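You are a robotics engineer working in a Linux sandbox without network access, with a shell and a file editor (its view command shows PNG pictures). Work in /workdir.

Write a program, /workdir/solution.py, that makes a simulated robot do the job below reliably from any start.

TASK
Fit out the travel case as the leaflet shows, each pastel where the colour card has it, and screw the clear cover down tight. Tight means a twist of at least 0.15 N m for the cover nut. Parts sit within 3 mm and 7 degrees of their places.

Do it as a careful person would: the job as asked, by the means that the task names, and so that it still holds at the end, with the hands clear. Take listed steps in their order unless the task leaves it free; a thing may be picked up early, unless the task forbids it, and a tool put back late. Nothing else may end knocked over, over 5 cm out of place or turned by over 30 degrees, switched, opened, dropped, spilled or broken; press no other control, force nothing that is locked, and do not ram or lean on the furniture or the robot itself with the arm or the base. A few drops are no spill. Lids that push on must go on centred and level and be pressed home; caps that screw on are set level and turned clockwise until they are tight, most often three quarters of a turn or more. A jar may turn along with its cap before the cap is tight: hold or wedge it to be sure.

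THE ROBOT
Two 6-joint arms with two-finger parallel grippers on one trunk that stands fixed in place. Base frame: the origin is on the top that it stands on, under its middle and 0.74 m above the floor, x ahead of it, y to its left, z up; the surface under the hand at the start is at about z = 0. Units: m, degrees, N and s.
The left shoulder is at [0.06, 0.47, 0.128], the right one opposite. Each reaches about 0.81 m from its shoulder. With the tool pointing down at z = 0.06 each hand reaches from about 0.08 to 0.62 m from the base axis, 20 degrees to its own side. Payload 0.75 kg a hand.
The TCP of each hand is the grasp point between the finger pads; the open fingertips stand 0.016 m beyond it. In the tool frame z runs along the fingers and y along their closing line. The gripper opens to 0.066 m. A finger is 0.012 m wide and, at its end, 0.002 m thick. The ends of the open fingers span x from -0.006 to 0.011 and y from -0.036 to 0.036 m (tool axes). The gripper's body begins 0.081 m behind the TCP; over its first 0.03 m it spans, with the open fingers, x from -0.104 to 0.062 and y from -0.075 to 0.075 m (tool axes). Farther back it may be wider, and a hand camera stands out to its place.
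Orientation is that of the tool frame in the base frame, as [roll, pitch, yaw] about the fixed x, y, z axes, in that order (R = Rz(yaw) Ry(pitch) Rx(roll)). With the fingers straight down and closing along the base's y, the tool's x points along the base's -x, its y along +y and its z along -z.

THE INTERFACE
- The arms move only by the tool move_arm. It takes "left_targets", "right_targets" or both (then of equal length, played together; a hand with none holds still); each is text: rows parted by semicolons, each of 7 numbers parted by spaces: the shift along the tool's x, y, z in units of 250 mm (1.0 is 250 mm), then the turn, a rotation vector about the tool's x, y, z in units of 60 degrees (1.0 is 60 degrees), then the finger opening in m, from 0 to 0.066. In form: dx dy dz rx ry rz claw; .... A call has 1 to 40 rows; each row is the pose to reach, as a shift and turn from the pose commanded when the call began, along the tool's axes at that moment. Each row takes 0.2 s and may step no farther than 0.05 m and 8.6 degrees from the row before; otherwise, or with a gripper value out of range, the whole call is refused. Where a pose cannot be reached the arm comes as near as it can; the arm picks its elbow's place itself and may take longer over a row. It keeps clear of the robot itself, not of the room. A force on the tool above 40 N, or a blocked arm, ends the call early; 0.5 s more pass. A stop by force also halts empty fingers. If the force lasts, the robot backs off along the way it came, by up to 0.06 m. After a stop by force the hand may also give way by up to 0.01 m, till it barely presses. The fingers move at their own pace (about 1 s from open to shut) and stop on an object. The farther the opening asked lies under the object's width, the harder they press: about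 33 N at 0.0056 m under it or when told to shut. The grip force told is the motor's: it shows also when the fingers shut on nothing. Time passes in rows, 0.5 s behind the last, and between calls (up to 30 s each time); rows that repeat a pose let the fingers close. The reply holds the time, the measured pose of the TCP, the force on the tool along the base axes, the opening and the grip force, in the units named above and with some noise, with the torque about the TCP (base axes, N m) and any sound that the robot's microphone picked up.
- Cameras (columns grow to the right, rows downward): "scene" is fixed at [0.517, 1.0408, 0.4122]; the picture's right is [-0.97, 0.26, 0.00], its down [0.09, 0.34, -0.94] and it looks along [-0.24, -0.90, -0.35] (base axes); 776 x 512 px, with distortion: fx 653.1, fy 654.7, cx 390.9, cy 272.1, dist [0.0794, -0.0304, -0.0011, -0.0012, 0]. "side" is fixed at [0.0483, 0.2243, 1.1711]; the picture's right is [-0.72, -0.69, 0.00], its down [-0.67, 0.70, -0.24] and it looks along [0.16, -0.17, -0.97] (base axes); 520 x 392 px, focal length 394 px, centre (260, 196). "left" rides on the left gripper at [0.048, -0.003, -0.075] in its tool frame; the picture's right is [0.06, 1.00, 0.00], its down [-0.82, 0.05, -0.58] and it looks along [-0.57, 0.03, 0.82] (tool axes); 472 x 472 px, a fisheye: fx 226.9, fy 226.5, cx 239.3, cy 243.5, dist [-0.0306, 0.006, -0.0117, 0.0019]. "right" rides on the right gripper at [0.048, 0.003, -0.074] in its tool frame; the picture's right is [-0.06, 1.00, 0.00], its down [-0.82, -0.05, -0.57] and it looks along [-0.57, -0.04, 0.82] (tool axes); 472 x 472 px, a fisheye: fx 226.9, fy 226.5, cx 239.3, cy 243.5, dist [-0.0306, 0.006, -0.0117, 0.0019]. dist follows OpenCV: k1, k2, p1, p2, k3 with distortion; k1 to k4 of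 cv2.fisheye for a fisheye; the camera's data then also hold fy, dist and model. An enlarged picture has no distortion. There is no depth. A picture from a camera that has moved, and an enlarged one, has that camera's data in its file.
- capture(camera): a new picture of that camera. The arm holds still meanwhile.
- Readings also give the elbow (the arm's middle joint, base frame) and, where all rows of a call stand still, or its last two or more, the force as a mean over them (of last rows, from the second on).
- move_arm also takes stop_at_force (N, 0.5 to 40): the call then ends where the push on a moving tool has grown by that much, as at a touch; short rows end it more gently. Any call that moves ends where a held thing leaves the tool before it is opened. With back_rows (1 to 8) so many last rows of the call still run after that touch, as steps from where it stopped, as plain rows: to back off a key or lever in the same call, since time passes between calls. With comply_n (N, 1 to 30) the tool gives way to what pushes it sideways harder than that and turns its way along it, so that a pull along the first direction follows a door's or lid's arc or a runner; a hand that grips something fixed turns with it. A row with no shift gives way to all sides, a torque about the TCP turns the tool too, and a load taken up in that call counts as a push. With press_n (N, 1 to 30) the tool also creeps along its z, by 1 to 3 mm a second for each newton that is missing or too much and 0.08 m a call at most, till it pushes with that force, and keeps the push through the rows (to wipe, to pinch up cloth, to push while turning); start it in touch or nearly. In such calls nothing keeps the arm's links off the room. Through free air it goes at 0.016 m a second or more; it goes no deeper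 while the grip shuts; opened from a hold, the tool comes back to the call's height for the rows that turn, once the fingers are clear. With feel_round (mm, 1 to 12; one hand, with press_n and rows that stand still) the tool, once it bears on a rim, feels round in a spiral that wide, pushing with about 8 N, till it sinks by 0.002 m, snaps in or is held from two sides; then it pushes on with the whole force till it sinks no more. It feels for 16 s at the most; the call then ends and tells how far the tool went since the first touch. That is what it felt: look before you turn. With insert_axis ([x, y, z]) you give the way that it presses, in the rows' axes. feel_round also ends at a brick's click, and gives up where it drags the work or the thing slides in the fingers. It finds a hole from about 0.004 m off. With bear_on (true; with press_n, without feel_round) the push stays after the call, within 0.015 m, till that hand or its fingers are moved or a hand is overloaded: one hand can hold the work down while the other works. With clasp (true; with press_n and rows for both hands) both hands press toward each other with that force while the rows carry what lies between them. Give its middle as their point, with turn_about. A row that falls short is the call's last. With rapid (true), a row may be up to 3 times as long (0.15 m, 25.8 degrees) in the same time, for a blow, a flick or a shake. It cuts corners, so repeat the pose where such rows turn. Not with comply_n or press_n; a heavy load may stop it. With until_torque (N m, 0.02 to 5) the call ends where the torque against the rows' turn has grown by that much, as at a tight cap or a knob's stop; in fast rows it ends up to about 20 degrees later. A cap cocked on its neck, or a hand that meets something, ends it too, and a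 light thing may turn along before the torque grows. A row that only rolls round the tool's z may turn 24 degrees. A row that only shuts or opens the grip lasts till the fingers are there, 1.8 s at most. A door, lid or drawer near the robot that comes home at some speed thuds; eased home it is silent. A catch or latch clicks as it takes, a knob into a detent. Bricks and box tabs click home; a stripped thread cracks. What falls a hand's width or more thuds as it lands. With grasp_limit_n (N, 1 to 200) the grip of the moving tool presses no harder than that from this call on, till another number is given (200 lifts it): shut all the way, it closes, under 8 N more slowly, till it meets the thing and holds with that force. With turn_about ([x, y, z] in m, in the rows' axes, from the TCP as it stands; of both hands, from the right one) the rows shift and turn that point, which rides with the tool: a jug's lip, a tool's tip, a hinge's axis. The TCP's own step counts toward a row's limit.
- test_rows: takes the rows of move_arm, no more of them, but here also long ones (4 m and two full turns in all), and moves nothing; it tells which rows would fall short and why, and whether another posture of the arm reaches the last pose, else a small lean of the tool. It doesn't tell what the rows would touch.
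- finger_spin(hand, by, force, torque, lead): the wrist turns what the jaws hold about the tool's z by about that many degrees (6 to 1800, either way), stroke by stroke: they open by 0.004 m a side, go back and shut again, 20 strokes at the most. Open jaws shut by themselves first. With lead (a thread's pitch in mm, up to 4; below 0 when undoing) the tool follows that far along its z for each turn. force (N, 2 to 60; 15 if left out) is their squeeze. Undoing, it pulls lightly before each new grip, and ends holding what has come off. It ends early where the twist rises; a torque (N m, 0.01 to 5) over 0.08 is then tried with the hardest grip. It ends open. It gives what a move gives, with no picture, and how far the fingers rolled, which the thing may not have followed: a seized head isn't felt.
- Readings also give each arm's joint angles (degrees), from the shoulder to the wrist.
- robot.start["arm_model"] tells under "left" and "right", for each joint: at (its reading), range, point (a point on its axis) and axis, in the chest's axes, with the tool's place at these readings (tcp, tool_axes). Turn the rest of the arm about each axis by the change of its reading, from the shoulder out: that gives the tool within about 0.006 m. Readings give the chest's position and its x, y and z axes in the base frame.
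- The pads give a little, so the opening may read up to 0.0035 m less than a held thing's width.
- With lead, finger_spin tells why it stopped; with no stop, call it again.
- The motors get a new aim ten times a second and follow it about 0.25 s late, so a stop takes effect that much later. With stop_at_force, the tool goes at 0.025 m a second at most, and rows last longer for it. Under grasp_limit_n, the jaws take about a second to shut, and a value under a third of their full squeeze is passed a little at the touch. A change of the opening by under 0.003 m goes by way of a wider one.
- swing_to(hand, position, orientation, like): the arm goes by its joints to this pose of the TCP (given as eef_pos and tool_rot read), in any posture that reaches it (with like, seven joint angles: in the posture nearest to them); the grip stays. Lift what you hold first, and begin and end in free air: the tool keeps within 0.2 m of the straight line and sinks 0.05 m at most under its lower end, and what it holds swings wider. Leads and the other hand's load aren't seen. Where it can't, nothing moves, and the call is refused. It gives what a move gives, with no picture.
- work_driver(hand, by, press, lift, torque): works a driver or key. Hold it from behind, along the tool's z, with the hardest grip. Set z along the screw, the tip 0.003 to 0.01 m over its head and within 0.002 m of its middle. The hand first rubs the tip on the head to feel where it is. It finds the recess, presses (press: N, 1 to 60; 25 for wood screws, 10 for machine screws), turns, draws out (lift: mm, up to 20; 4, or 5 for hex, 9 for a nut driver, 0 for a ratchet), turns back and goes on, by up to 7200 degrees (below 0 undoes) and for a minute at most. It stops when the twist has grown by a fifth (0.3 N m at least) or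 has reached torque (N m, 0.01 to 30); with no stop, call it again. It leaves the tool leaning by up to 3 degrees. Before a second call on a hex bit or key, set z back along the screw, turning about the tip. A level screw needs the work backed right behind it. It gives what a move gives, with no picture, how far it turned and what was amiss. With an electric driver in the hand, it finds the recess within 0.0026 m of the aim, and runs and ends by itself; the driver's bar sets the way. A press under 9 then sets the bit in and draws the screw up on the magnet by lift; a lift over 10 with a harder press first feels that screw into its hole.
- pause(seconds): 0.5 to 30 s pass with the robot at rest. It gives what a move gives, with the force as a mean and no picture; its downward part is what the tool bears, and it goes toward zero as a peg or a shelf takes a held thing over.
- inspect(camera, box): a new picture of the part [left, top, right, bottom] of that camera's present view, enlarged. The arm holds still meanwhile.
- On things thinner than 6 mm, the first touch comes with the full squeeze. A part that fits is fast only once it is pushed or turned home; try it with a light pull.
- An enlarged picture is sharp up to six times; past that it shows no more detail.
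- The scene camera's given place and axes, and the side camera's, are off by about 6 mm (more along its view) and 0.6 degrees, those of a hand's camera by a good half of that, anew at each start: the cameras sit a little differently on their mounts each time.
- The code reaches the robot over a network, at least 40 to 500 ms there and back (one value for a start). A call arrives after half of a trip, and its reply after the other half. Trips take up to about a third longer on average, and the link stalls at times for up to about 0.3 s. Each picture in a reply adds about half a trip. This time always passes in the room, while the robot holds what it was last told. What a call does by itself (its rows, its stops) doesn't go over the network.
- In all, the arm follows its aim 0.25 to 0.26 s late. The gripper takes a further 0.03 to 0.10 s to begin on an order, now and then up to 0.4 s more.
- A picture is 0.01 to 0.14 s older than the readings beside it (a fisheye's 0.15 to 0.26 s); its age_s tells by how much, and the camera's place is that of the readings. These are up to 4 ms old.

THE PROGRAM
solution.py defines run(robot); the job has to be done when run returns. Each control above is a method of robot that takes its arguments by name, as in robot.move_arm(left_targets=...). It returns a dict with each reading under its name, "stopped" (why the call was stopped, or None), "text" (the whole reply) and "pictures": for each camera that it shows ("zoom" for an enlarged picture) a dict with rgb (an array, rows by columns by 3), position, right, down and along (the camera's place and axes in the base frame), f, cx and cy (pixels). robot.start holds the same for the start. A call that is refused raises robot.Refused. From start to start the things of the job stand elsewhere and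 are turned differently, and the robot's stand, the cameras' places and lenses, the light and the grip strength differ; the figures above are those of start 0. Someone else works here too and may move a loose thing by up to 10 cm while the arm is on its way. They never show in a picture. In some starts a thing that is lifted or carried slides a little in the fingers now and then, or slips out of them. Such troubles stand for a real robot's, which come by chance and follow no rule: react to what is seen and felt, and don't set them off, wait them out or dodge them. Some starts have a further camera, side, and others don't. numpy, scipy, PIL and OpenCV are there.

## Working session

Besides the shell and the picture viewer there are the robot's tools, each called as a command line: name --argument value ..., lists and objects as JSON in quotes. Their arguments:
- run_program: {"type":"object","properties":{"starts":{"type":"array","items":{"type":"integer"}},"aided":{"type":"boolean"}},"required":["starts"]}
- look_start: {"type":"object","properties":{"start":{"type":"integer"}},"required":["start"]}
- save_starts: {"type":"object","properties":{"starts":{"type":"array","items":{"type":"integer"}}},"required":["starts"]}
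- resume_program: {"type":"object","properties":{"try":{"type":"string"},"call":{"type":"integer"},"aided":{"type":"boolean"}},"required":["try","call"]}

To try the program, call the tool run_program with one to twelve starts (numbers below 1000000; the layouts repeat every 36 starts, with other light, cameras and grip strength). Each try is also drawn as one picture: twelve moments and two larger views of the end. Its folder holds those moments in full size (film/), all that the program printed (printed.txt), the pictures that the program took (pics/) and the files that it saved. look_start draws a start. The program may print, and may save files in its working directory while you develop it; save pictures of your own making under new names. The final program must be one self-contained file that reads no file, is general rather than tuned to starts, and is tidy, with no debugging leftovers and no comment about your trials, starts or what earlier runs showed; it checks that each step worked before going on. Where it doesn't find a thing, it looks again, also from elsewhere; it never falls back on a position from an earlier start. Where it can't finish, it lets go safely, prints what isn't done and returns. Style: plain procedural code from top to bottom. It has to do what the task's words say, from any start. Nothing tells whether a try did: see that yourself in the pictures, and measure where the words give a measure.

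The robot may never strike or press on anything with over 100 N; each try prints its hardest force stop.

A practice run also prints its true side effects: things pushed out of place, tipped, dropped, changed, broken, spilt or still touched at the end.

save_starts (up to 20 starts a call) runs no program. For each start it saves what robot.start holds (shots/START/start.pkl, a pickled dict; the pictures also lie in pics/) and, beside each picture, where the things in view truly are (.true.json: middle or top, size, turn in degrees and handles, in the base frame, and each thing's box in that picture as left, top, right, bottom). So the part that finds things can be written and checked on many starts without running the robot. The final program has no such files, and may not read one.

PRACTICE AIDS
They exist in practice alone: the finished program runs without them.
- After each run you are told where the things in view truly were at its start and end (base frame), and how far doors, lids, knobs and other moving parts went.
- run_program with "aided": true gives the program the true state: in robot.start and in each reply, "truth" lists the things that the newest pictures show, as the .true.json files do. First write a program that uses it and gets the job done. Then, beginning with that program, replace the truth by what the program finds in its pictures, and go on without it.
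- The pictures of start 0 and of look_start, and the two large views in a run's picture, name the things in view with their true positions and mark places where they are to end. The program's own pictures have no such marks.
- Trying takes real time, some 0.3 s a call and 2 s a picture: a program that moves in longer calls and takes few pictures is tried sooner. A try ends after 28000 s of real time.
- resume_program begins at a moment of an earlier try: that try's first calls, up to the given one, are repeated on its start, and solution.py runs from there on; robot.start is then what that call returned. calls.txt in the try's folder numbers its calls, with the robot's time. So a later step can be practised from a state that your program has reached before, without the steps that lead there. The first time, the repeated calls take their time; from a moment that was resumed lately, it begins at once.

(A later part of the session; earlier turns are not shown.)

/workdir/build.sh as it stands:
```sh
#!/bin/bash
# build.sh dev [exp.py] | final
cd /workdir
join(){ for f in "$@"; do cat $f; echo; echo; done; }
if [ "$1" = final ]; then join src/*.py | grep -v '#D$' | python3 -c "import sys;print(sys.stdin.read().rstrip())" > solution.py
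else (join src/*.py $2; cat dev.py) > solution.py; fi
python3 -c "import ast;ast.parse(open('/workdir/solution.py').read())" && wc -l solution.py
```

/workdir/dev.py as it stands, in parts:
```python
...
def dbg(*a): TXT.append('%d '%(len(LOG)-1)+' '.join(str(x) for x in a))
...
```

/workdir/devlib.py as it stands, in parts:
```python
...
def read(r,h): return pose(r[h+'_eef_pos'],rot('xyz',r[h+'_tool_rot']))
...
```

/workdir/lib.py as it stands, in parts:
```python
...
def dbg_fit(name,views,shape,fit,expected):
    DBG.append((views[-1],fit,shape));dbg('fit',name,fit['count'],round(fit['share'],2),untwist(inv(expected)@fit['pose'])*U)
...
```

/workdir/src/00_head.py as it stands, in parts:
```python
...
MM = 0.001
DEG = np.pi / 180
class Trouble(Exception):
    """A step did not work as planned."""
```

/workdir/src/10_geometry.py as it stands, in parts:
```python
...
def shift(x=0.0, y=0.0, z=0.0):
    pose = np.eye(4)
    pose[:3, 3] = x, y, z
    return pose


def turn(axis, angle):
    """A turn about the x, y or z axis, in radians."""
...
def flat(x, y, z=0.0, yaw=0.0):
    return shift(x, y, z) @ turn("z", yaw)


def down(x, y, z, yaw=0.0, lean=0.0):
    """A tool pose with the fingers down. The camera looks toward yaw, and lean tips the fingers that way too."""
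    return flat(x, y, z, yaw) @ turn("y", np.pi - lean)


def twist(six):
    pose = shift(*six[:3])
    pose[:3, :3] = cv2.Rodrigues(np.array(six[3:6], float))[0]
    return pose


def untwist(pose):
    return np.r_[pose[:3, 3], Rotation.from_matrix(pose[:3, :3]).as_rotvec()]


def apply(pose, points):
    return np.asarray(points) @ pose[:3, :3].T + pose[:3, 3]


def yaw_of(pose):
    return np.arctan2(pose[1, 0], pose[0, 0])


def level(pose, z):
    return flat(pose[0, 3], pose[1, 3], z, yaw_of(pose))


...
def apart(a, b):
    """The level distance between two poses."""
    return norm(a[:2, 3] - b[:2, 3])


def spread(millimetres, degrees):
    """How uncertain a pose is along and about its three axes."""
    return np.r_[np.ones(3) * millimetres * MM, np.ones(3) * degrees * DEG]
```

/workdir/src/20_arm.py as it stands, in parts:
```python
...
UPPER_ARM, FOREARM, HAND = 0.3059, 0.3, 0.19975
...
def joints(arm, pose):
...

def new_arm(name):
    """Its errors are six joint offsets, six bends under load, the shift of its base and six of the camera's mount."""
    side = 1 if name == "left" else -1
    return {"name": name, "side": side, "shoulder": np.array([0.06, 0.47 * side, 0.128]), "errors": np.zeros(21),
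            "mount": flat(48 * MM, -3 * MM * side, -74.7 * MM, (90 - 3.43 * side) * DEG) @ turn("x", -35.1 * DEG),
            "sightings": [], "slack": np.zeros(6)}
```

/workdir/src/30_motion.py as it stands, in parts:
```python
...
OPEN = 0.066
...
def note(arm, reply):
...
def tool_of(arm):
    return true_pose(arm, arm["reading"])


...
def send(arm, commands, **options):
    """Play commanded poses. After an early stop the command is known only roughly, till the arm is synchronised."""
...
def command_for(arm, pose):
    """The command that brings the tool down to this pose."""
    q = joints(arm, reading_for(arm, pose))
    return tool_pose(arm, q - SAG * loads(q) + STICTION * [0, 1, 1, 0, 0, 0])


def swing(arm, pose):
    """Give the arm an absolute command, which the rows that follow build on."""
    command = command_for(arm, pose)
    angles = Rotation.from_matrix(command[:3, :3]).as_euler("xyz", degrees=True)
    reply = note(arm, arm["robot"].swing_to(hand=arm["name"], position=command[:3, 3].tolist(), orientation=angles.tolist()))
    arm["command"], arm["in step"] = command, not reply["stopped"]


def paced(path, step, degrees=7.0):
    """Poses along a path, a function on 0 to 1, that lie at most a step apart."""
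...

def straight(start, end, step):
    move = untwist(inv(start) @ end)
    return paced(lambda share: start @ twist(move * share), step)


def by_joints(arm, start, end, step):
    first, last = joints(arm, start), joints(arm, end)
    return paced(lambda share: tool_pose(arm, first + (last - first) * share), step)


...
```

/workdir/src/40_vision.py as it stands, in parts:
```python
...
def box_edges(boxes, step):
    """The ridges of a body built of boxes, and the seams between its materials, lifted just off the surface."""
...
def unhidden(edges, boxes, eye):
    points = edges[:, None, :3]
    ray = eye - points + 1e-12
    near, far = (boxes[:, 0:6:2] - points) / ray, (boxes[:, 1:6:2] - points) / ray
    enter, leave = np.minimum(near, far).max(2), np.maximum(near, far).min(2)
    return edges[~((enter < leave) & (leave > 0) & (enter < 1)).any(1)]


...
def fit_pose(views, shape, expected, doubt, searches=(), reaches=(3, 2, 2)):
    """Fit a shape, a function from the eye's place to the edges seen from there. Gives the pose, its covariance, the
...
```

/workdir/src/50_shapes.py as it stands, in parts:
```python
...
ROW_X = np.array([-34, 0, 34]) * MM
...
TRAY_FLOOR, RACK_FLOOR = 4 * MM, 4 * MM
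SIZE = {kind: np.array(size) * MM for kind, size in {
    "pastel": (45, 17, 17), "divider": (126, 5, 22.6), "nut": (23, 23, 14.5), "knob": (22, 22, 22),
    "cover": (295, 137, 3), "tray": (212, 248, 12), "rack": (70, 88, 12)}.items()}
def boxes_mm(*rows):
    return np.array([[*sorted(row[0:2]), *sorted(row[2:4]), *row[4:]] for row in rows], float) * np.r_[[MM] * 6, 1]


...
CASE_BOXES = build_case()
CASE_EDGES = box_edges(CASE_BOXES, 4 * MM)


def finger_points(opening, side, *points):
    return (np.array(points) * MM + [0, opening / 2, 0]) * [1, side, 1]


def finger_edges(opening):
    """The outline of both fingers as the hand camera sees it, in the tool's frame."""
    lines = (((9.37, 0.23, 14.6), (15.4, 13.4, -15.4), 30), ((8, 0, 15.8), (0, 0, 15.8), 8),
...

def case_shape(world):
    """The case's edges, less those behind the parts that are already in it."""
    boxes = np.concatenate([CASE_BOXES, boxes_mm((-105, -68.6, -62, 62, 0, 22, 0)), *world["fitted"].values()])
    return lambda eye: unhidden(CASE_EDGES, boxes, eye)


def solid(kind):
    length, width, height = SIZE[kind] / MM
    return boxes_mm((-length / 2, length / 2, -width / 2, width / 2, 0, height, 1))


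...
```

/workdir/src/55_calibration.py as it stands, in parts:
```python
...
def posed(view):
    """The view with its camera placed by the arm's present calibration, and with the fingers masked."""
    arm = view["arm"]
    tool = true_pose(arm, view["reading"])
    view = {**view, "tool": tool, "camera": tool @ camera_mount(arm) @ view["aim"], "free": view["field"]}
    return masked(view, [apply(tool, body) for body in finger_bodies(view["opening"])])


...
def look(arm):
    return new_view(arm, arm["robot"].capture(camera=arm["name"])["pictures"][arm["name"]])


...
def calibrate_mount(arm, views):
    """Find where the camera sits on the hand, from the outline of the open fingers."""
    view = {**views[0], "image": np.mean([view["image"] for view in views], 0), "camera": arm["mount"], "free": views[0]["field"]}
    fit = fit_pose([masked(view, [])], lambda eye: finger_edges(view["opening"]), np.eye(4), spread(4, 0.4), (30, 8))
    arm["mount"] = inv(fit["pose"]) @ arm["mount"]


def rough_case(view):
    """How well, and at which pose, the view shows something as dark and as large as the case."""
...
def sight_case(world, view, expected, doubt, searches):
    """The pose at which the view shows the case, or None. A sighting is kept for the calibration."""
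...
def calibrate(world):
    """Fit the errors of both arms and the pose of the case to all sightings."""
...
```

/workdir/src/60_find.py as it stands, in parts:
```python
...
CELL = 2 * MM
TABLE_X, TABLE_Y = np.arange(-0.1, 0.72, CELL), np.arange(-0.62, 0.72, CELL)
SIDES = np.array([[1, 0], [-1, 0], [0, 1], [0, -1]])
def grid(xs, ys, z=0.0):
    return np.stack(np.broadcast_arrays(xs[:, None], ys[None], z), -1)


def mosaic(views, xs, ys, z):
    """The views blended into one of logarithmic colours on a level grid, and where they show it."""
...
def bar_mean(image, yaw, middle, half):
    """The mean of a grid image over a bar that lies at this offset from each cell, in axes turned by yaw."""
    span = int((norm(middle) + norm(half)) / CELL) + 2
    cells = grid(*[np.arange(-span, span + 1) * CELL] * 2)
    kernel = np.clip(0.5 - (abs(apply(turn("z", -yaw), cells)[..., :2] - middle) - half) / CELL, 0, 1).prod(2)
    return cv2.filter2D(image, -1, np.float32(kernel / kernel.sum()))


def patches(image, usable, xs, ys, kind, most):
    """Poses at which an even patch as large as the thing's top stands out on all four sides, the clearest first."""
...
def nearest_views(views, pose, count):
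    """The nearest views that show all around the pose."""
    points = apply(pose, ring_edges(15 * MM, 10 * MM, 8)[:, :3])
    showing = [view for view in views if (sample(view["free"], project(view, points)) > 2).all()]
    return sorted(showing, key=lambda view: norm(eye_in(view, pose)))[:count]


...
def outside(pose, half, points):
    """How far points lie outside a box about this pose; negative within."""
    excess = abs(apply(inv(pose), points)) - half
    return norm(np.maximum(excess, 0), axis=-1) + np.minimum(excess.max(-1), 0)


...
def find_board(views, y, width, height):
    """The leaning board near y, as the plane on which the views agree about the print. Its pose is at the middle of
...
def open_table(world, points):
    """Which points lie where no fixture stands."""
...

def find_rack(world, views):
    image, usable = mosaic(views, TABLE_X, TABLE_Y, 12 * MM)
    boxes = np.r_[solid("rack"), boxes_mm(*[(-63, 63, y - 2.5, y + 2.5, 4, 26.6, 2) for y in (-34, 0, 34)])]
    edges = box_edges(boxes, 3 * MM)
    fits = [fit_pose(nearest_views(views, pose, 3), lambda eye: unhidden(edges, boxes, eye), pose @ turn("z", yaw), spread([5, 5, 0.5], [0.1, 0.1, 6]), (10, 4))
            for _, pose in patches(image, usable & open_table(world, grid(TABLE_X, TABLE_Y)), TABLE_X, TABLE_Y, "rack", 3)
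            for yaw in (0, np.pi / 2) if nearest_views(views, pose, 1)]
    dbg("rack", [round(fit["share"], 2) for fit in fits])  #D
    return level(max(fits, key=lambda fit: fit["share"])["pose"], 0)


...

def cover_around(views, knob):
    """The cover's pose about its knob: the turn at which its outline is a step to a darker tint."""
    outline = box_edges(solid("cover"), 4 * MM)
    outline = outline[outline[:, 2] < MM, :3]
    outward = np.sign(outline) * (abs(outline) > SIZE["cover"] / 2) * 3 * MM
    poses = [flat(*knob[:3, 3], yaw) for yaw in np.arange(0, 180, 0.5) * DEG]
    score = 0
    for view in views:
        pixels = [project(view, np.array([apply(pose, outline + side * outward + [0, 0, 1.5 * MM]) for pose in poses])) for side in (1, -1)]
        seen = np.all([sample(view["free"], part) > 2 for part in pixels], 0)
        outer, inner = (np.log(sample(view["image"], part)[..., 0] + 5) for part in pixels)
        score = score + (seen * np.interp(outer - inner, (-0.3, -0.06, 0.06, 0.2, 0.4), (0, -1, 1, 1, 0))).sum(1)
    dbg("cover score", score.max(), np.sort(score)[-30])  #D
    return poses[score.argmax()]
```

View /workdir/v/a.png

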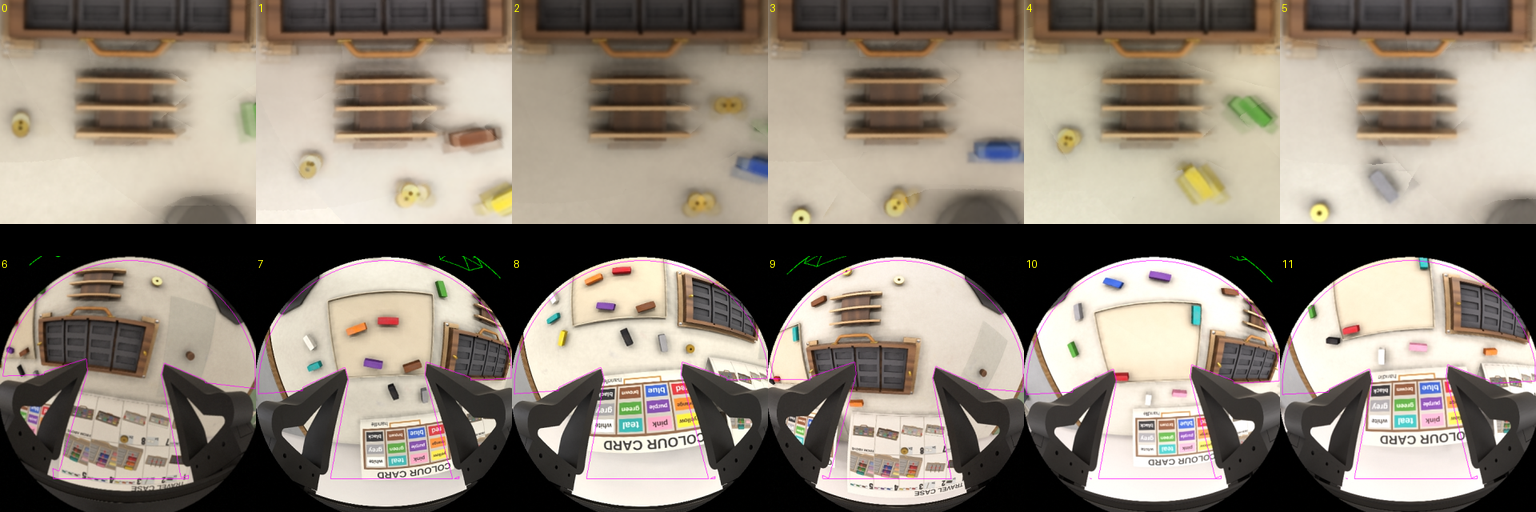

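```bash
cd /workdir; python3 - <<'E'
import re
s=open('src/50_shapes.py').read()
s=s.replace('''CASE_EDGES = box_edges(CASE_BOXES, 4 * MM)
''','''CASE_EDGES = box_edges(CASE_BOXES, 4 * MM)
CASE_FITTINGS = boxes_mm((-105, -68.6, -62, 62, 0, 22, 0), (-3, 3, 135.5, 141.5, 30.1, 47, 0), (-3, 3, -141.5, -135.5, 30.1, 47, 0))
TRAY_BOXES = boxes_mm((-103.5, 103.5, -121.5, 121.5, 0, 4, 1), *[
    row for side in (1, -1) for row in ((103.5 * side, 106 * side, -124, 124, 0, 12, 1), (-103.5, 103.5, 121.5 * side, 124 * side, 0, 12, 1))])
ROBOT_BOXES = boxes_mm((-55, 55, -55, 55, 0, 80, 1), (-200, 30, -30, 30, 0, 900, 1), *[
    row for y in (470, -470) for row in ((-40, 160, y - 100, y + 100, 0, 12, 1), (-150, 130, y - 70, y + 70, 0, 170, 1))])
HAND_POINTS = box_edges(boxes_mm((-35, 35, -76, 76, -130, -78, 1), (-118, -35, -28, 28, -135, -80, 1),
                                 (35, 66, -25, 25, -120, -62, 1), (-35, 35, -35, 35, -235, -130, 1)), 25 * MM)[:, :3]
''')
s=s.replace('boxes_mm((-105, -68.6, -62, 62, 0, 22, 0)), *world["fitted"].values()]','CASE_FITTINGS, *world["fitted"].values()]')
s=s.replace('''def case_shape(world):''','''def hand_points(opening):
    """Points on the outside of the hand and its wedge-shaped fingers, in the tool's frame."""
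    wedge = [(3.8 + edge * min(5.6 + 0.4 * back, 28), outer * (1.3 + 0.46 * back), 16 - back)
             for back in (0, 3, 7, 13, 22, 36, 60) for edge in (-1, -0.3, 0.3, 1) for outer in (0, 1)]
    return np.concatenate([HAND_POINTS] + [finger_points(opening, side, *wedge) for side in (1, -1)])


def case_shape(world):''')
open('src/50_shapes.py','w').write(s)

s=open('src/60_find.py').read()
s=s.replace("np.arange(-0.1, 0.72, CELL), np.arange(-0.62, 0.72, CELL)","np.arange(-0.07, 0.7, CELL), np.arange(-0.575, 0.69, CELL)")
a=s.index('def find_rack');b=s.index('def cover_around')
s=s[:a]+'''def best_place(score, yaws):
    """The pose on the table that scores highest; the score is a function from a yaw to a grid."""
    scores = np.array([score(yaw) for yaw in yaws])
    k, i, j = np.unravel_index(scores.argmax(), scores.shape)
    return flat(TABLE_X[i], TABLE_Y[j], 0, yaws[k])


def fit_boxes(views, boxes, pose):
    edges = box_edges(boxes, 4 * MM)
    fit = fit_pose(nearest_views(views, pose, 4), lambda eye: unhidden(edges, boxes, eye), pose, spread([4, 4, 0.5], [0.1, 0.1, 3]), (6,))
    dbg_fit("boxes", nearest_views(views, pose, 1), lambda eye: unhidden(edges, boxes, eye), fit, pose)  #D
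    return level(fit["pose"], 0)


def find_rack(world, views):
    """The rack, by the bright tops of its three dividers."""
    image, usable = mosaic(views, TABLE_X, TABLE_Y, RACK_FLOOR + SIZE["divider"][2])
    red, usable = image[..., 0].copy(), usable & open_table(world, grid(TABLE_X, TABLE_Y))

    def score(yaw):
        bars = [[bar_mean(red, yaw, (0, y + aside * MM), (35 * MM, 1.5 * MM)) for aside in (-7, 0, 7)] for y in ROW_X]
        return np.min([top - np.maximum(left, right) for left, top, right in bars], 0) * usable

    boxes = np.r_[solid("rack"), boxes_mm(*[(-63, 63, y - 2.5, y + 2.5, 4, 26.6, 2) for y in ROW_X / MM])]
    return fit_boxes(views, boxes, best_place(score, np.arange(0, 180, 6) * DEG))


def find_tray(world, views):
    """The tray, by the four lines of its rim."""
    image, usable = mosaic(views, TABLE_X, TABLE_Y, 10 * MM)
    usable &= open_table(world, grid(TABLE_X, TABLE_Y))
    slopes = np.stack(np.gradient(image.mean(2)), -1) * usable[..., None]
    half = SIZE["tray"][:2] / 2 - 1.5 * MM

    def score(yaw):
        across = np.minimum(abs(slopes @ np.float32(turn("z", yaw)[:2, :2])), 0.03)
        return np.prod([bar_mean(across[..., abs(side[1])].copy(), yaw, side * half, np.where(side, 3 * MM, half)) for side in SIDES], 0)

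    return fit_boxes(views, TRAY_BOXES, best_place(score, np.arange(-20, 21, 2) * DEG))


'''+s[b:]
open('src/60_find.py','w').write(s)
E
cat > src/70_plan.py <<'E'
# ---------------------------------------------------------------- choosing grips and ways

TRAVEL_HEIGHT = 0.088
JOINT_RANGE = np.array([[-125, -35, 15, -100, 15, -166], [125, 77, 152, 100, 121, 166]]) * DEG
PAD = np.array([3.8, 0, 12]) * MM


def obstacles(world, moving=None):
    """All that is known to stand in the room, the table first, as the frames and half sizes of boxes."""
    bodies = [(world["case"], np.concatenate([CASE_BOXES, CASE_FITTINGS, *world["fitted"].values()])), (np.eye(4), ROBOT_BOXES),
              (world["rack"], solid("rack")), (world["tray"], TRAY_BOXES)]
    bodies += [(pose, np.array([[0, height + 0.01, -width / 2 - 0.008, width / 2 + 0.008, -0.1, 0.004]])) for pose, width, height in world["boards"]]
    bodies += [(thing["pose"], solid(thing["kind"])) for thing in world["loose"] if thing is not moving]
    frames = [inv(pose @ shift(*(box[0:6:2] + box[1:6:2]) / 2)) for pose, boxes in bodies for box in boxes]
    return np.array(frames), np.concatenate([(boxes[:, 1:6:2] - boxes[:, 0:6:2]) / 2 for _, boxes in bodies])


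def gaps(room, points):
    """How far the nearest of the points stays from each obstacle."""
    frames, halves = room
    return (abs(frames[:, :3, :3] @ np.transpose(points) + frames[:, :3, 3:]) - halves[..., None]).max(1).min(1)


def grips(kind):
    """The ways to hold a thing: the tool's pose in the thing's frame, the width held, the opening before and a cost."""
    length, width, _ = SIZE["knob" if kind == "cover" else kind]
    yaws = {"pastel": (0, 90, 180, 270), "divider": (0, 180), "cover": (90, 270), "nut": range(0, 360, 30)}[kind]
    tips = {"pastel": (8.5, 13), "divider": (11.5,), "cover": (6,), "nut": (4,)}[kind]
    found = []
    for yaw, lean, tip in itertools.product(yaws, np.arange(-30, 41, 10) * DEG, tips):
        across = length if yaw % 180 else width
        height = (tip + 4 * np.cos(lean) + 5.6 * abs(np.sin(lean))) * MM
        pad = PAD * [kind != "nut", 1, 1]
        found.append({"tool": down(0, 0, height, yaw * DEG, lean) @ shift(*-pad), "width": across, "opening": across + 11 * MM,
                      "cost": 4 * lean ** 2 + 6 * (tip > tips[0]) + 2 * (across > width)})
    return found


def strain(arm, tool):
    """How awkward it is for the arm to come down to this pose; infinite where it can't."""
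    if norm(tool[:3, 3] - HAND * tool[:3, 2] - arm["shoulder"]) > UPPER_ARM + FOREARM:
        return np.inf
    q = np.array([joints(arm, shift(z=lift) @ tool) for lift in (0, max(TRAVEL_HEIGHT - tool[2, 3], 0))])
    if (q < JOINT_RANGE[0]).any() or (q > JOINT_RANGE[1]).any():
        return np.inf
    return 8 * max(0.95 - q[0, 2], 0) ** 2 + q[0, 3] ** 2 + 0.05 * q[0, 5] ** 2


def effort(room, arm, pose, grip):
    """The cost of having the fingers around a thing at this pose."""
    tool = pose @ grip["tool"]
    cost = strain(arm, tool)
    if cost == np.inf:
        return cost
    gap = gaps(room, apply(tool, hand_points(grip["opening"]))).min()
    return cost + np.interp(gap / MM, (-1, 0, 2, 6), (20, 8, 0.6, 0), left=np.inf)


def holds(world, room, kind, pose):
    """Each arm and grip that can hold a thing at this pose, with its cost, the easiest first."""
    found = [(grip["cost"] + effort(room, arm, pose, grip), arm, grip) for grip in grips(kind) for arm in world["arms"]]
    return sorted((hold for hold in found if hold[0] < np.inf), key=lambda hold: hold[0])


def direct_move(room, firsts, goals):
    """The cheapest way to one of the goals in one grip: its cost, the arm, the grip and the goal."""
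    moves = [(cost + effort(room, arm, goal, grip), arm, grip, goal) for cost, arm, grip in firsts for goal in goals]
    return min(moves, key=lambda move: move[0], default=[np.inf])


def move_by_table(room, firsts, lasts):
    """The first half of the cheapest way on which the thing is laid on the table and taken up anew."""
    spots = [point for point in grid(np.arange(0.09, 0.46, 0.025), np.arange(-0.4, 0.41, 0.025)).reshape(-1, 3) if gaps(room, [point])[1:].min() > 0.034]
    spots = sorted(spots, key=lambda point: norm(point - [0.2, 0, 0]))[:50]
    moves = []
    for point, yaw in itertools.product(spots, np.arange(0, 360, 30) * DEG):
        spot = flat(*point, yaw)
        halves = [min(((cost + strain(arm, spot @ grip["tool"]), arm, grip) for cost, arm, grip in options[:8]), key=lambda half: half[0], default=[np.inf])
                  for options in (firsts, lasts)]
        moves.append((halves[0][0] + halves[1][0], spot, halves))
    for cost, spot, halves in sorted(moves, key=lambda move: move[0]):
        if cost < np.inf and all(effort(room, arm, spot, grip) < strain(arm, spot @ grip["tool"]) + 0.4 for _, arm, grip in halves):
            return cost, *halves[0][1:], spot
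    return [np.inf]


def raised(pose, height=TRAVEL_HEIGHT):
    return shift(z=max(height - pose[2, 3], 0)) @ pose


def way_through(arm, poses):
    """Poses from each of these to the next, by the joints but at a steadily changing height."""
    way = []
    for start, end in zip(poses, poses[1:]):
        leg = by_joints(arm, start, end, 0.032)
        way += [shift(z=z - pose[2, 3]) @ pose for pose, z in zip(leg, np.linspace(start[2, 3], end[2, 3], len(leg) + 1)[1:])]
    return way


def follow(arm, way):
    commands = [arm["command"]]
    for pose in way:
        commands += straight(commands[-1], command_for(arm, pose), 0.045, 8.3)
    send(arm, commands[1:] + commands[-1:] * 2)


def rise(arm, height=TRAVEL_HEIGHT):
    """Lift the tool straight up, and synchronise the arm there if that is needed."""
    lift = height - tool_of(arm)[2, 3]
    if lift > 3 * MM:
        send(arm, straight(arm["command"], shift(z=lift + 6 * MM) @ arm["command"], 0.012))
    if not arm["in step"]:
        swing(arm, shift(z=5 * MM) @ tool_of(arm))


def resting_pose(arm):
    return down(0.33, 0.45 * arm["side"], 0.23, 0, -10 * DEG)


def park(arm):
    if apart(tool_of(arm), resting_pose(arm)) > 0.03 or tool_of(arm)[2, 3] < 0.2:
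        rise(arm)
        follow(arm, way_through(arm, [tool_of(arm), down(0.3, 0.25 * arm["side"], 0.2), resting_pose(arm)]))


def travel(world, arm, tool):
    """Rise, cross over on the clearest way and come down to the pose, with the other arm out of the way."""
    park(next(other for other in world["arms"] if other is not arm))
    rise(arm)
    room, points = obstacles(world), hand_points(arm["opening"])
    if arm["load"]:
        points = np.r_[points, apply(arm["load"]["held"], box_edges(solid(arm["load"]["kind"]), 20 * MM)[:, :3])]
    start, end = raised(tool_of(arm)), raised(tool)
    detours = [[down(x, y * arm["side"], z, yaw_of(pose) + np.pi) for pose in (start, end)]
               for x, y, z in ((0.36, 0.2, 0.1), (0.25, 0.15, 0.1), (0.33, 0.33, 0.1), (0.3, 0.2, 0.16))]
    best = -np.inf, []
    for detour in [[]] + detours:
        way = way_through(arm, [start, *detour, end])
        gap = min((gaps(room, apply(pose, points)).min() for pose in way[:-1]), default=1)
        best = max(best, (gap, way), key=lambda entry: entry[0])
        if gap > 8 * MM:
            break
    dbg("travel", arm["name"], "gap", round(best[0] / MM), len(detour), len(best[1]))  #D
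    if best[0] < -3 * MM:
        raise Trouble("there is no clear way")
    follow(arm, best[1] + [end] + straight(end, tool, 0.012))
E
python3 - <<'E'
s=open('/workdir/src/30_motion.py').read()
s=s.replace('''def straight(start, end, step):
    move = untwist(inv(start) @ end)
    return paced(lambda share: start @ twist(move * share), step)''','''def straight(start, end, step, degrees=7.0):
    move = untwist(inv(start) @ end)
    return paced(lambda share: start @ twist(move * share), step, degrees)''')
open('/workdir/src/30_motion.py','w').write(s)
s=open('/workdir/src/20_arm.py').read()
s=s.replace('''def new_arm(name):''','''def new_arm(name, robot=None):''').replace('''"sightings": [], "slack": np.zeros(6)}''','''"sightings": [], "slack": np.zeros(6), "robot": robot, "opening": OPEN, "load": None, "in step": False}''')
open('/workdir/src/20_arm.py','w').write(s)
E
cat > src/75_survey.py <<'E'
# ---------------------------------------------------------------- looking the table over

LOOKOUTS = ((0.49, 0.40, 0.25, 0, 10), (0.45, 0.17, 0.28, 0, 30), (0.43, 0.12, 0.22, 0, 0), (0.26, 0.06, 0.2, -60, 0),
            (0.09, 0.13, 0.2, -80, 0), (0.14, 0.22, 0.2, -70, -15), (0.28, 0.26, 0.2, -20, -10), (0.33, 0.45, 0.23, 0, -10))
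BOARDS = ((0.25, 0.42, 0.305), (-0.17, 0.297, 0.217))


def look_around(world):
    """Views of the whole table from high above, by one hand after the other."""
    views = []
    for arm in world["arms"]:
        park(arm)
    for arm in world["arms"]:
        arm["opening"] = OPEN
        for x, y, z, yaw, lean in LOOKOUTS:
            follow(arm, way_through(arm, [tool_of(arm), down(x, y * arm["side"], z, yaw * arm["side"] * DEG, lean * DEG)]))
            views.append(look(arm))
    return views


def survey(world):
    """Find the fixtures and calibrate the arms. Gives the views that were taken."""
    views = look_around(world)
    for arm in world["arms"]:
        calibrate_mount(arm, [view for view in views if view["arm"] is arm])
    for view in map(posed, views):
        score, pose = rough_case(view)
        seen = sight_case(world, view, pose, spread(10, 2), (16, 6)) if score > 0.45 else None
        if seen is not None:
            world["case"] = seen
    if "case" not in world:
        raise Trouble("the case is not in sight")
    calibrate(world)
    views = [posed(view) for view in views]
    world["boards"] = [(find_board(views, y, width, height), width, height) for y, width, height in BOARDS]
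    world["rack"] = find_rack(world, views)
    world["tray"] = find_tray(world, views)
    for arm in world["arms"]:
        for x, y, z, yaw, lean in ((-0.06, 0.06, 0.12, 0, 0), (0, 0.05, 0.11, -90, 15), (0, 0.13, 0.1, -170, 0)):
            travel(world, arm, world["case"] @ down(x, y * arm["side"], z, yaw * arm["side"] * DEG, lean * DEG) @ shift(z=0))
            sight_case(world, look(arm), world["case"], spread(3, 0.7), (6,))
    calibrate(world)
    return [posed(view) for view in views]
E
grep -n "age_s" -r runs/014_start9/pics/*.json | head -3
```

```text
runs/014_start9/pics/000_left.json:1:{"position": [0.2397, -0.0111, 0.2893], "right": [-0.0494, 0.9988, 0.0117], "down": [0.8203, 0.0338, 0.5709], "along": [0.5697, 0.0378, -0.8209], "f": 226.9, "cx": 239.3, "cy": 243.5, "fy": 226.5, "dist": [-0.0306, 0.006, -0.0117, 0.0019], "model": "fisheye", "age_s": 0.186}
runs/014_start9/pics/000_right.json:1:{"position": [0.2505, -0.2922, 0.3914], "right": [0.0588, 0.9982, -0.0106], "down": [0.8251, -0.0426, 0.5634], "along": [0.5619, -0.0419, -0.8262], "f": 226.9, "cx": 239.3, "cy": 243.5, "fy": 226.5, "dist": [-0.0306, 0.006, -0.0117, 0.0019], "model": "fisheye", "age_s": 0.186}
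runs/014_start9/pics/000_scene.json:1:{"position": [0.4578, -0.8759, 0.4786], "right": [0.9527, 0.3038, 0.0], "down": [0.1346, -0.4222, -0.8964], "along": [-0.2723, 0.8541, -0.4432], "f": 589.6, "cx": 390.9, "cy": 272.1, "fy": 591.0, "dist": [0.0794, -0.0304, -0.0011, -0.0012, 0], "model": "radial", "age_s": 0.121}
```

```bash
cd /workdir; python3 - <<'E'
s=open('/workdir/src/75_survey.py').read()
s=s.replace('''            travel(world, arm, world["case"] @ down(x, y * arm["side"], z, yaw * arm["side"] * DEG, lean * DEG) @ shift(z=0))
''','''            travel(world, arm, within_reach(arm, world["case"] @ down(x, y * arm["side"], z, yaw * arm["side"] * DEG, lean * DEG)))
''')
open('/workdir/src/75_survey.py','w').write(s)
s=open('/workdir/src/70_plan.py').read()
s=s.replace('''def effort(room''','''def within_reach(arm, tool):
    """The pose, drawn toward the shoulder as far as needed."""
    x, y, z = tool[:3, 3] - HAND * tool[:3, 2] - arm["shoulder"]
    excess = max(1 - np.sqrt(0.585 ** 2 - z ** 2) / np.hypot(x, y), 0)
    return shift(-excess * x, -excess * y) @ tool


def effort(room''')
open('/workdir/src/70_plan.py','w').write(s)
E
cp exp.py old/exp_div.py
cat > exp.py <<'E'
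def slim(v): return {**{k:x for k,x in v.items() if k not in('image','free','field','arm')},'hand':v['arm']['name']}
def run(robot):
    world=dict(arms=[new_arm('left',robot),new_arm('right',robot)],fitted={},loose=[])
    for a in world['arms'][::-1]:
        note(a,robot.start);swing(a,resting_pose(a))
    V=survey(world);KEEP['views']=[slim(v) for v in V];KEEP['close']=[]
    KEEP['world']={**world,'arms':[{**a,'robot':None} for a in world['arms']]}
    dbg('cpu',time.process_time(),untwist(inv(world['case'])@world['rack'])*U,untwist(inv(world['case'])@world['tray'])*U)
    for t in robot.start['truth']:
        kind='pastel' if 'stick' in t['name'] else 'cover' if 'cover' in t['name'] else 'divider'
        world['loose'].append(dict(kind=kind,name=t['name'].split()[0],pose=flat(*t['centre'][:2],t['foot_top_z'][0],t['yaw']*DEG)))
    im,ok=mosaic(V,TABLE_X,TABLE_Y,.014);ok&=open_table(world,grid(TABLE_X,TABLE_Y))
    for t in world['loose']:
        if t['kind']=='pastel': ok&=outside(t['pose'],SIZE['pastel']/2,grid(TABLE_X,TABLE_Y))>.005
    yel=im[...,1]-im[...,2];ok&=ndimage.uniform_filter(yel,7)-np.median(yel)>.2
    for sc,T in patches(im,ok,TABLE_X,TABLE_Y,'nut',2): world['loose'].append(dict(kind='nut',name='nut',pose=T))
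    for t in sorted(world['loose'],key=lambda t:t['pose'][1,3]):
        if t['kind']=='divider': continue
        H=holds(world,obstacles(world,t),t['kind'],t['pose'])
        if not H: dbg('NO HOLD',t['name'],t['pose'][:2,3]);continue
        c,a,g=H[0];a['opening']=g['opening'];dbg(t['name'],round(c,2),a['name'],round(g['cost'],2))
        try: travel(world,a,raised(t['pose']@g['tool']))
        except Trouble as e: dbg('TROUBLE',e);continue
        KEEP['close'].append((t,slim(look(a))))
E
./build.sh dev exp.py
```

```text
1051 solution.py
```

run_program --starts '[4]' --aided true

```text
start 4: the program ran to its end; ended at 215 s after 91 calls; force stops 0; side effects: none; picture: runs/015_start4/film.png
truly, at the start (base frame, m): case divider middle [0.146, 0.15, 0.015], turned 0.0 degrees; case divider middle [0.18, 0.15, 0.015], turned 0.0 degrees; case divider middle [0.214, 0.15, 0.015], turned 0.0 degrees; yellow half stick middle [0.14, 0.048, 0.008], turned 91.0 degrees; orange half stick middle [0.436, -0.124, 0.008], turned 1.0 degrees; red half stick middle [0.213, -0.188, 0.012], turned 85.0 degrees; pink half stick middle [0.086, -0.164, 0.008], turned 136.0 degrees; purple half stick middle [0.074, 0.033, 0.008], turned 79.0 degrees; blue half stick middle [0.588, -0.254, 0.008], turned 130.0 degrees; teal half stick middle [0.346, -0.027, 0.008], turned 0.0 degrees; green half stick middle [-0.005, 0.1, 0.008], turned -74.0 degrees; brown half stick middle [0.236, -0.353, 0.008], turned -47.0 degrees; white half stick middle [0.366, -0.348, 0.008], turned 175.0 degrees; grey half stick middle [0.173, -0.165, 0.008], turned -89.0 degrees; black half stick middle [0.221, -0.118, 0.012], turned 142.0 degrees; clear case cover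 middle [0.276, 0.482, 0.011], turned -2.0 degrees
truly, at the end (base frame, m): case divider middle [0.146, 0.15, 0.015], turned 0.0 degrees; case divider middle [0.18, 0.15, 0.015], turned 0.0 degrees; case divider middle [0.214, 0.15, 0.015], turned 0.0 degrees; yellow half stick middle [0.14, 0.048, 0.008], turned 91.0 degrees; orange half stick middle [0.436, -0.124, 0.008], turned 1.0 degrees; red half stick middle [0.213, -0.188, 0.012], turned 85.0 degrees; pink half stick middle [0.086, -0.164, 0.008], turned 136.0 degrees; purple half stick middle [0.074, 0.033, 0.008], turned 79.0 degrees; blue half stick middle [0.588, -0.254, 0.008], turned 130.0 degrees; teal half stick middle [0.346, -0.027, 0.008], turned 0.0 degrees; green half stick middle [-0.005, 0.1, 0.008], turned -74.0 degrees; brown half stick middle [0.236, -0.353, 0.008], turned -47.0 degrees; white half stick middle [0.366, -0.348, 0.008], turned 175.0 degrees; grey half stick middle [0.173, -0.165, 0.008], turned -89.0 degrees; black half stick middle [0.221, -0.118, 0.012], turned 142.0 degrees; clear case cover middle [0.276, 0.482, 0.011], turned -2.0 degrees
```

```bash
cd /workdir; cat runs/015*/dbg.txt | cut -c1-150
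```

```text
34 fit#0 case 1403 0.87 [-8.24 -4.15  6.14  0.49  2.61  1.87]
34 fit#1 case 1302 0.53 [-3.14 -1.46 -2.02  1.68  1.54 -0.82]
34 fit#2 case 1372 0.41 [-11.78  17.19  21.46   0.58   2.03  -0.18]
34 fit#3 case 720 0.91 [ 9.13 -1.54 -6.74  1.48  2.32  2.35]
34 fit#4 case 912 0.82 [-1.64 -4.61 -0.61  0.24  3.1  -0.67]
34 fit#5 case 1158 0.92 [ -4.15 -16.79   9.26  -1.65   2.35  -0.63]
34 fit#6 case 794 0.88 [-10.9   17.97  -0.8    0.7   -1.72   1.29]
34 fit#7 case 1225 0.88 [-8.07 14.86  6.88  1.06 -1.26  1.64]
34 fit#8 case 1028 0.49 [ 7.07  1.45  9.43 -7.47 -3.05  2.23]
34 fit#9 case 741 0.76 [ 8.36 21.   10.67  1.54 -1.23 -4.14]
34 board [48.42 -0.47] -0.85134506
34 board [50.93  1.26] -0.946114
34 fit#10 boxes 1449 0.86 [-5.1  -1.47  0.09 -0.02 -0.04 -0.78]
34 fit#11 boxes 1404 0.55 [-3.4  -7.09 -0.55  0.04  0.03 -0.77]
34 travel left gap 69 0 9
36 fit#12 case 1013 0.9 [ 0.25  0.08 -0.29  0.01  0.16  0.03]
36 travel left gap 50 0 14
38 fit#13 case 1277 0.85 [ 0.01 -0.27  0.14 -0.16  0.13 -0.07]
38 travel left gap 36 0 12
40 fit#14 case 934 0.9 [ 0.43 -0.    0.34 -0.35  0.    0.01]
41 travel right gap 61 0 22
43 fit#15 case 848 0.84 [-0.89  0.98  0.98  0.34  0.13 -0.02]
43 travel right gap 44 0 14
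45 fit#16 case 1356 0.85 [-0.89  0.99  0.06 -0.09 -0.1   0.02]
45 travel right gap 37 0 12
47 fit#17 case 1020 0.79 [-0.45  1.1   0.1   0.16 -0.35  0.08]
47 cpu 22.164811466 [-154.86    0.27    0.      0.      0.     90.07] [ -43.04 -314.09    0.      0.      0.      0.08]
47 brown 0.1 right 0.0
47 travel right gap 33 0 31
49 white 0.01 right 0.0
50 travel right gap 51 0 6
52 blue 19.91 right 3.95
53 travel right gap 10 2 18
55 red 0.01 right 0.0
56 travel right gap 12 2 23
58 grey 2.45 right 2.0
59 travel right gap 51 0 12
61 pink 0.04 right 0.0
61 travel right gap 22 0 20
63 orange 0.18 right 0.12
64 travel right gap 14 0 20
66 black 0.09 right 0.0
67 travel right gap 50 0 21
69 teal 2.09 right 2.0
70 travel right gap 30 0 8
72 nut 1.06 left 0.49
73 travel left gap 35 0 29
75 purple 3.37 left 3.1
75 travel left gap 16 0 28
77 yellow 0.0 left 0.0
78 travel left gap 15 0 13
80 green 0.46 left 0.12
81 travel left gap 8 2 93
85 nut 0.3 left 0.0
86 travel left gap 20 0 32
88 clear 0.11 left 0.0
89 travel left gap 17 0 17
91 real time 144 cpu 27
```

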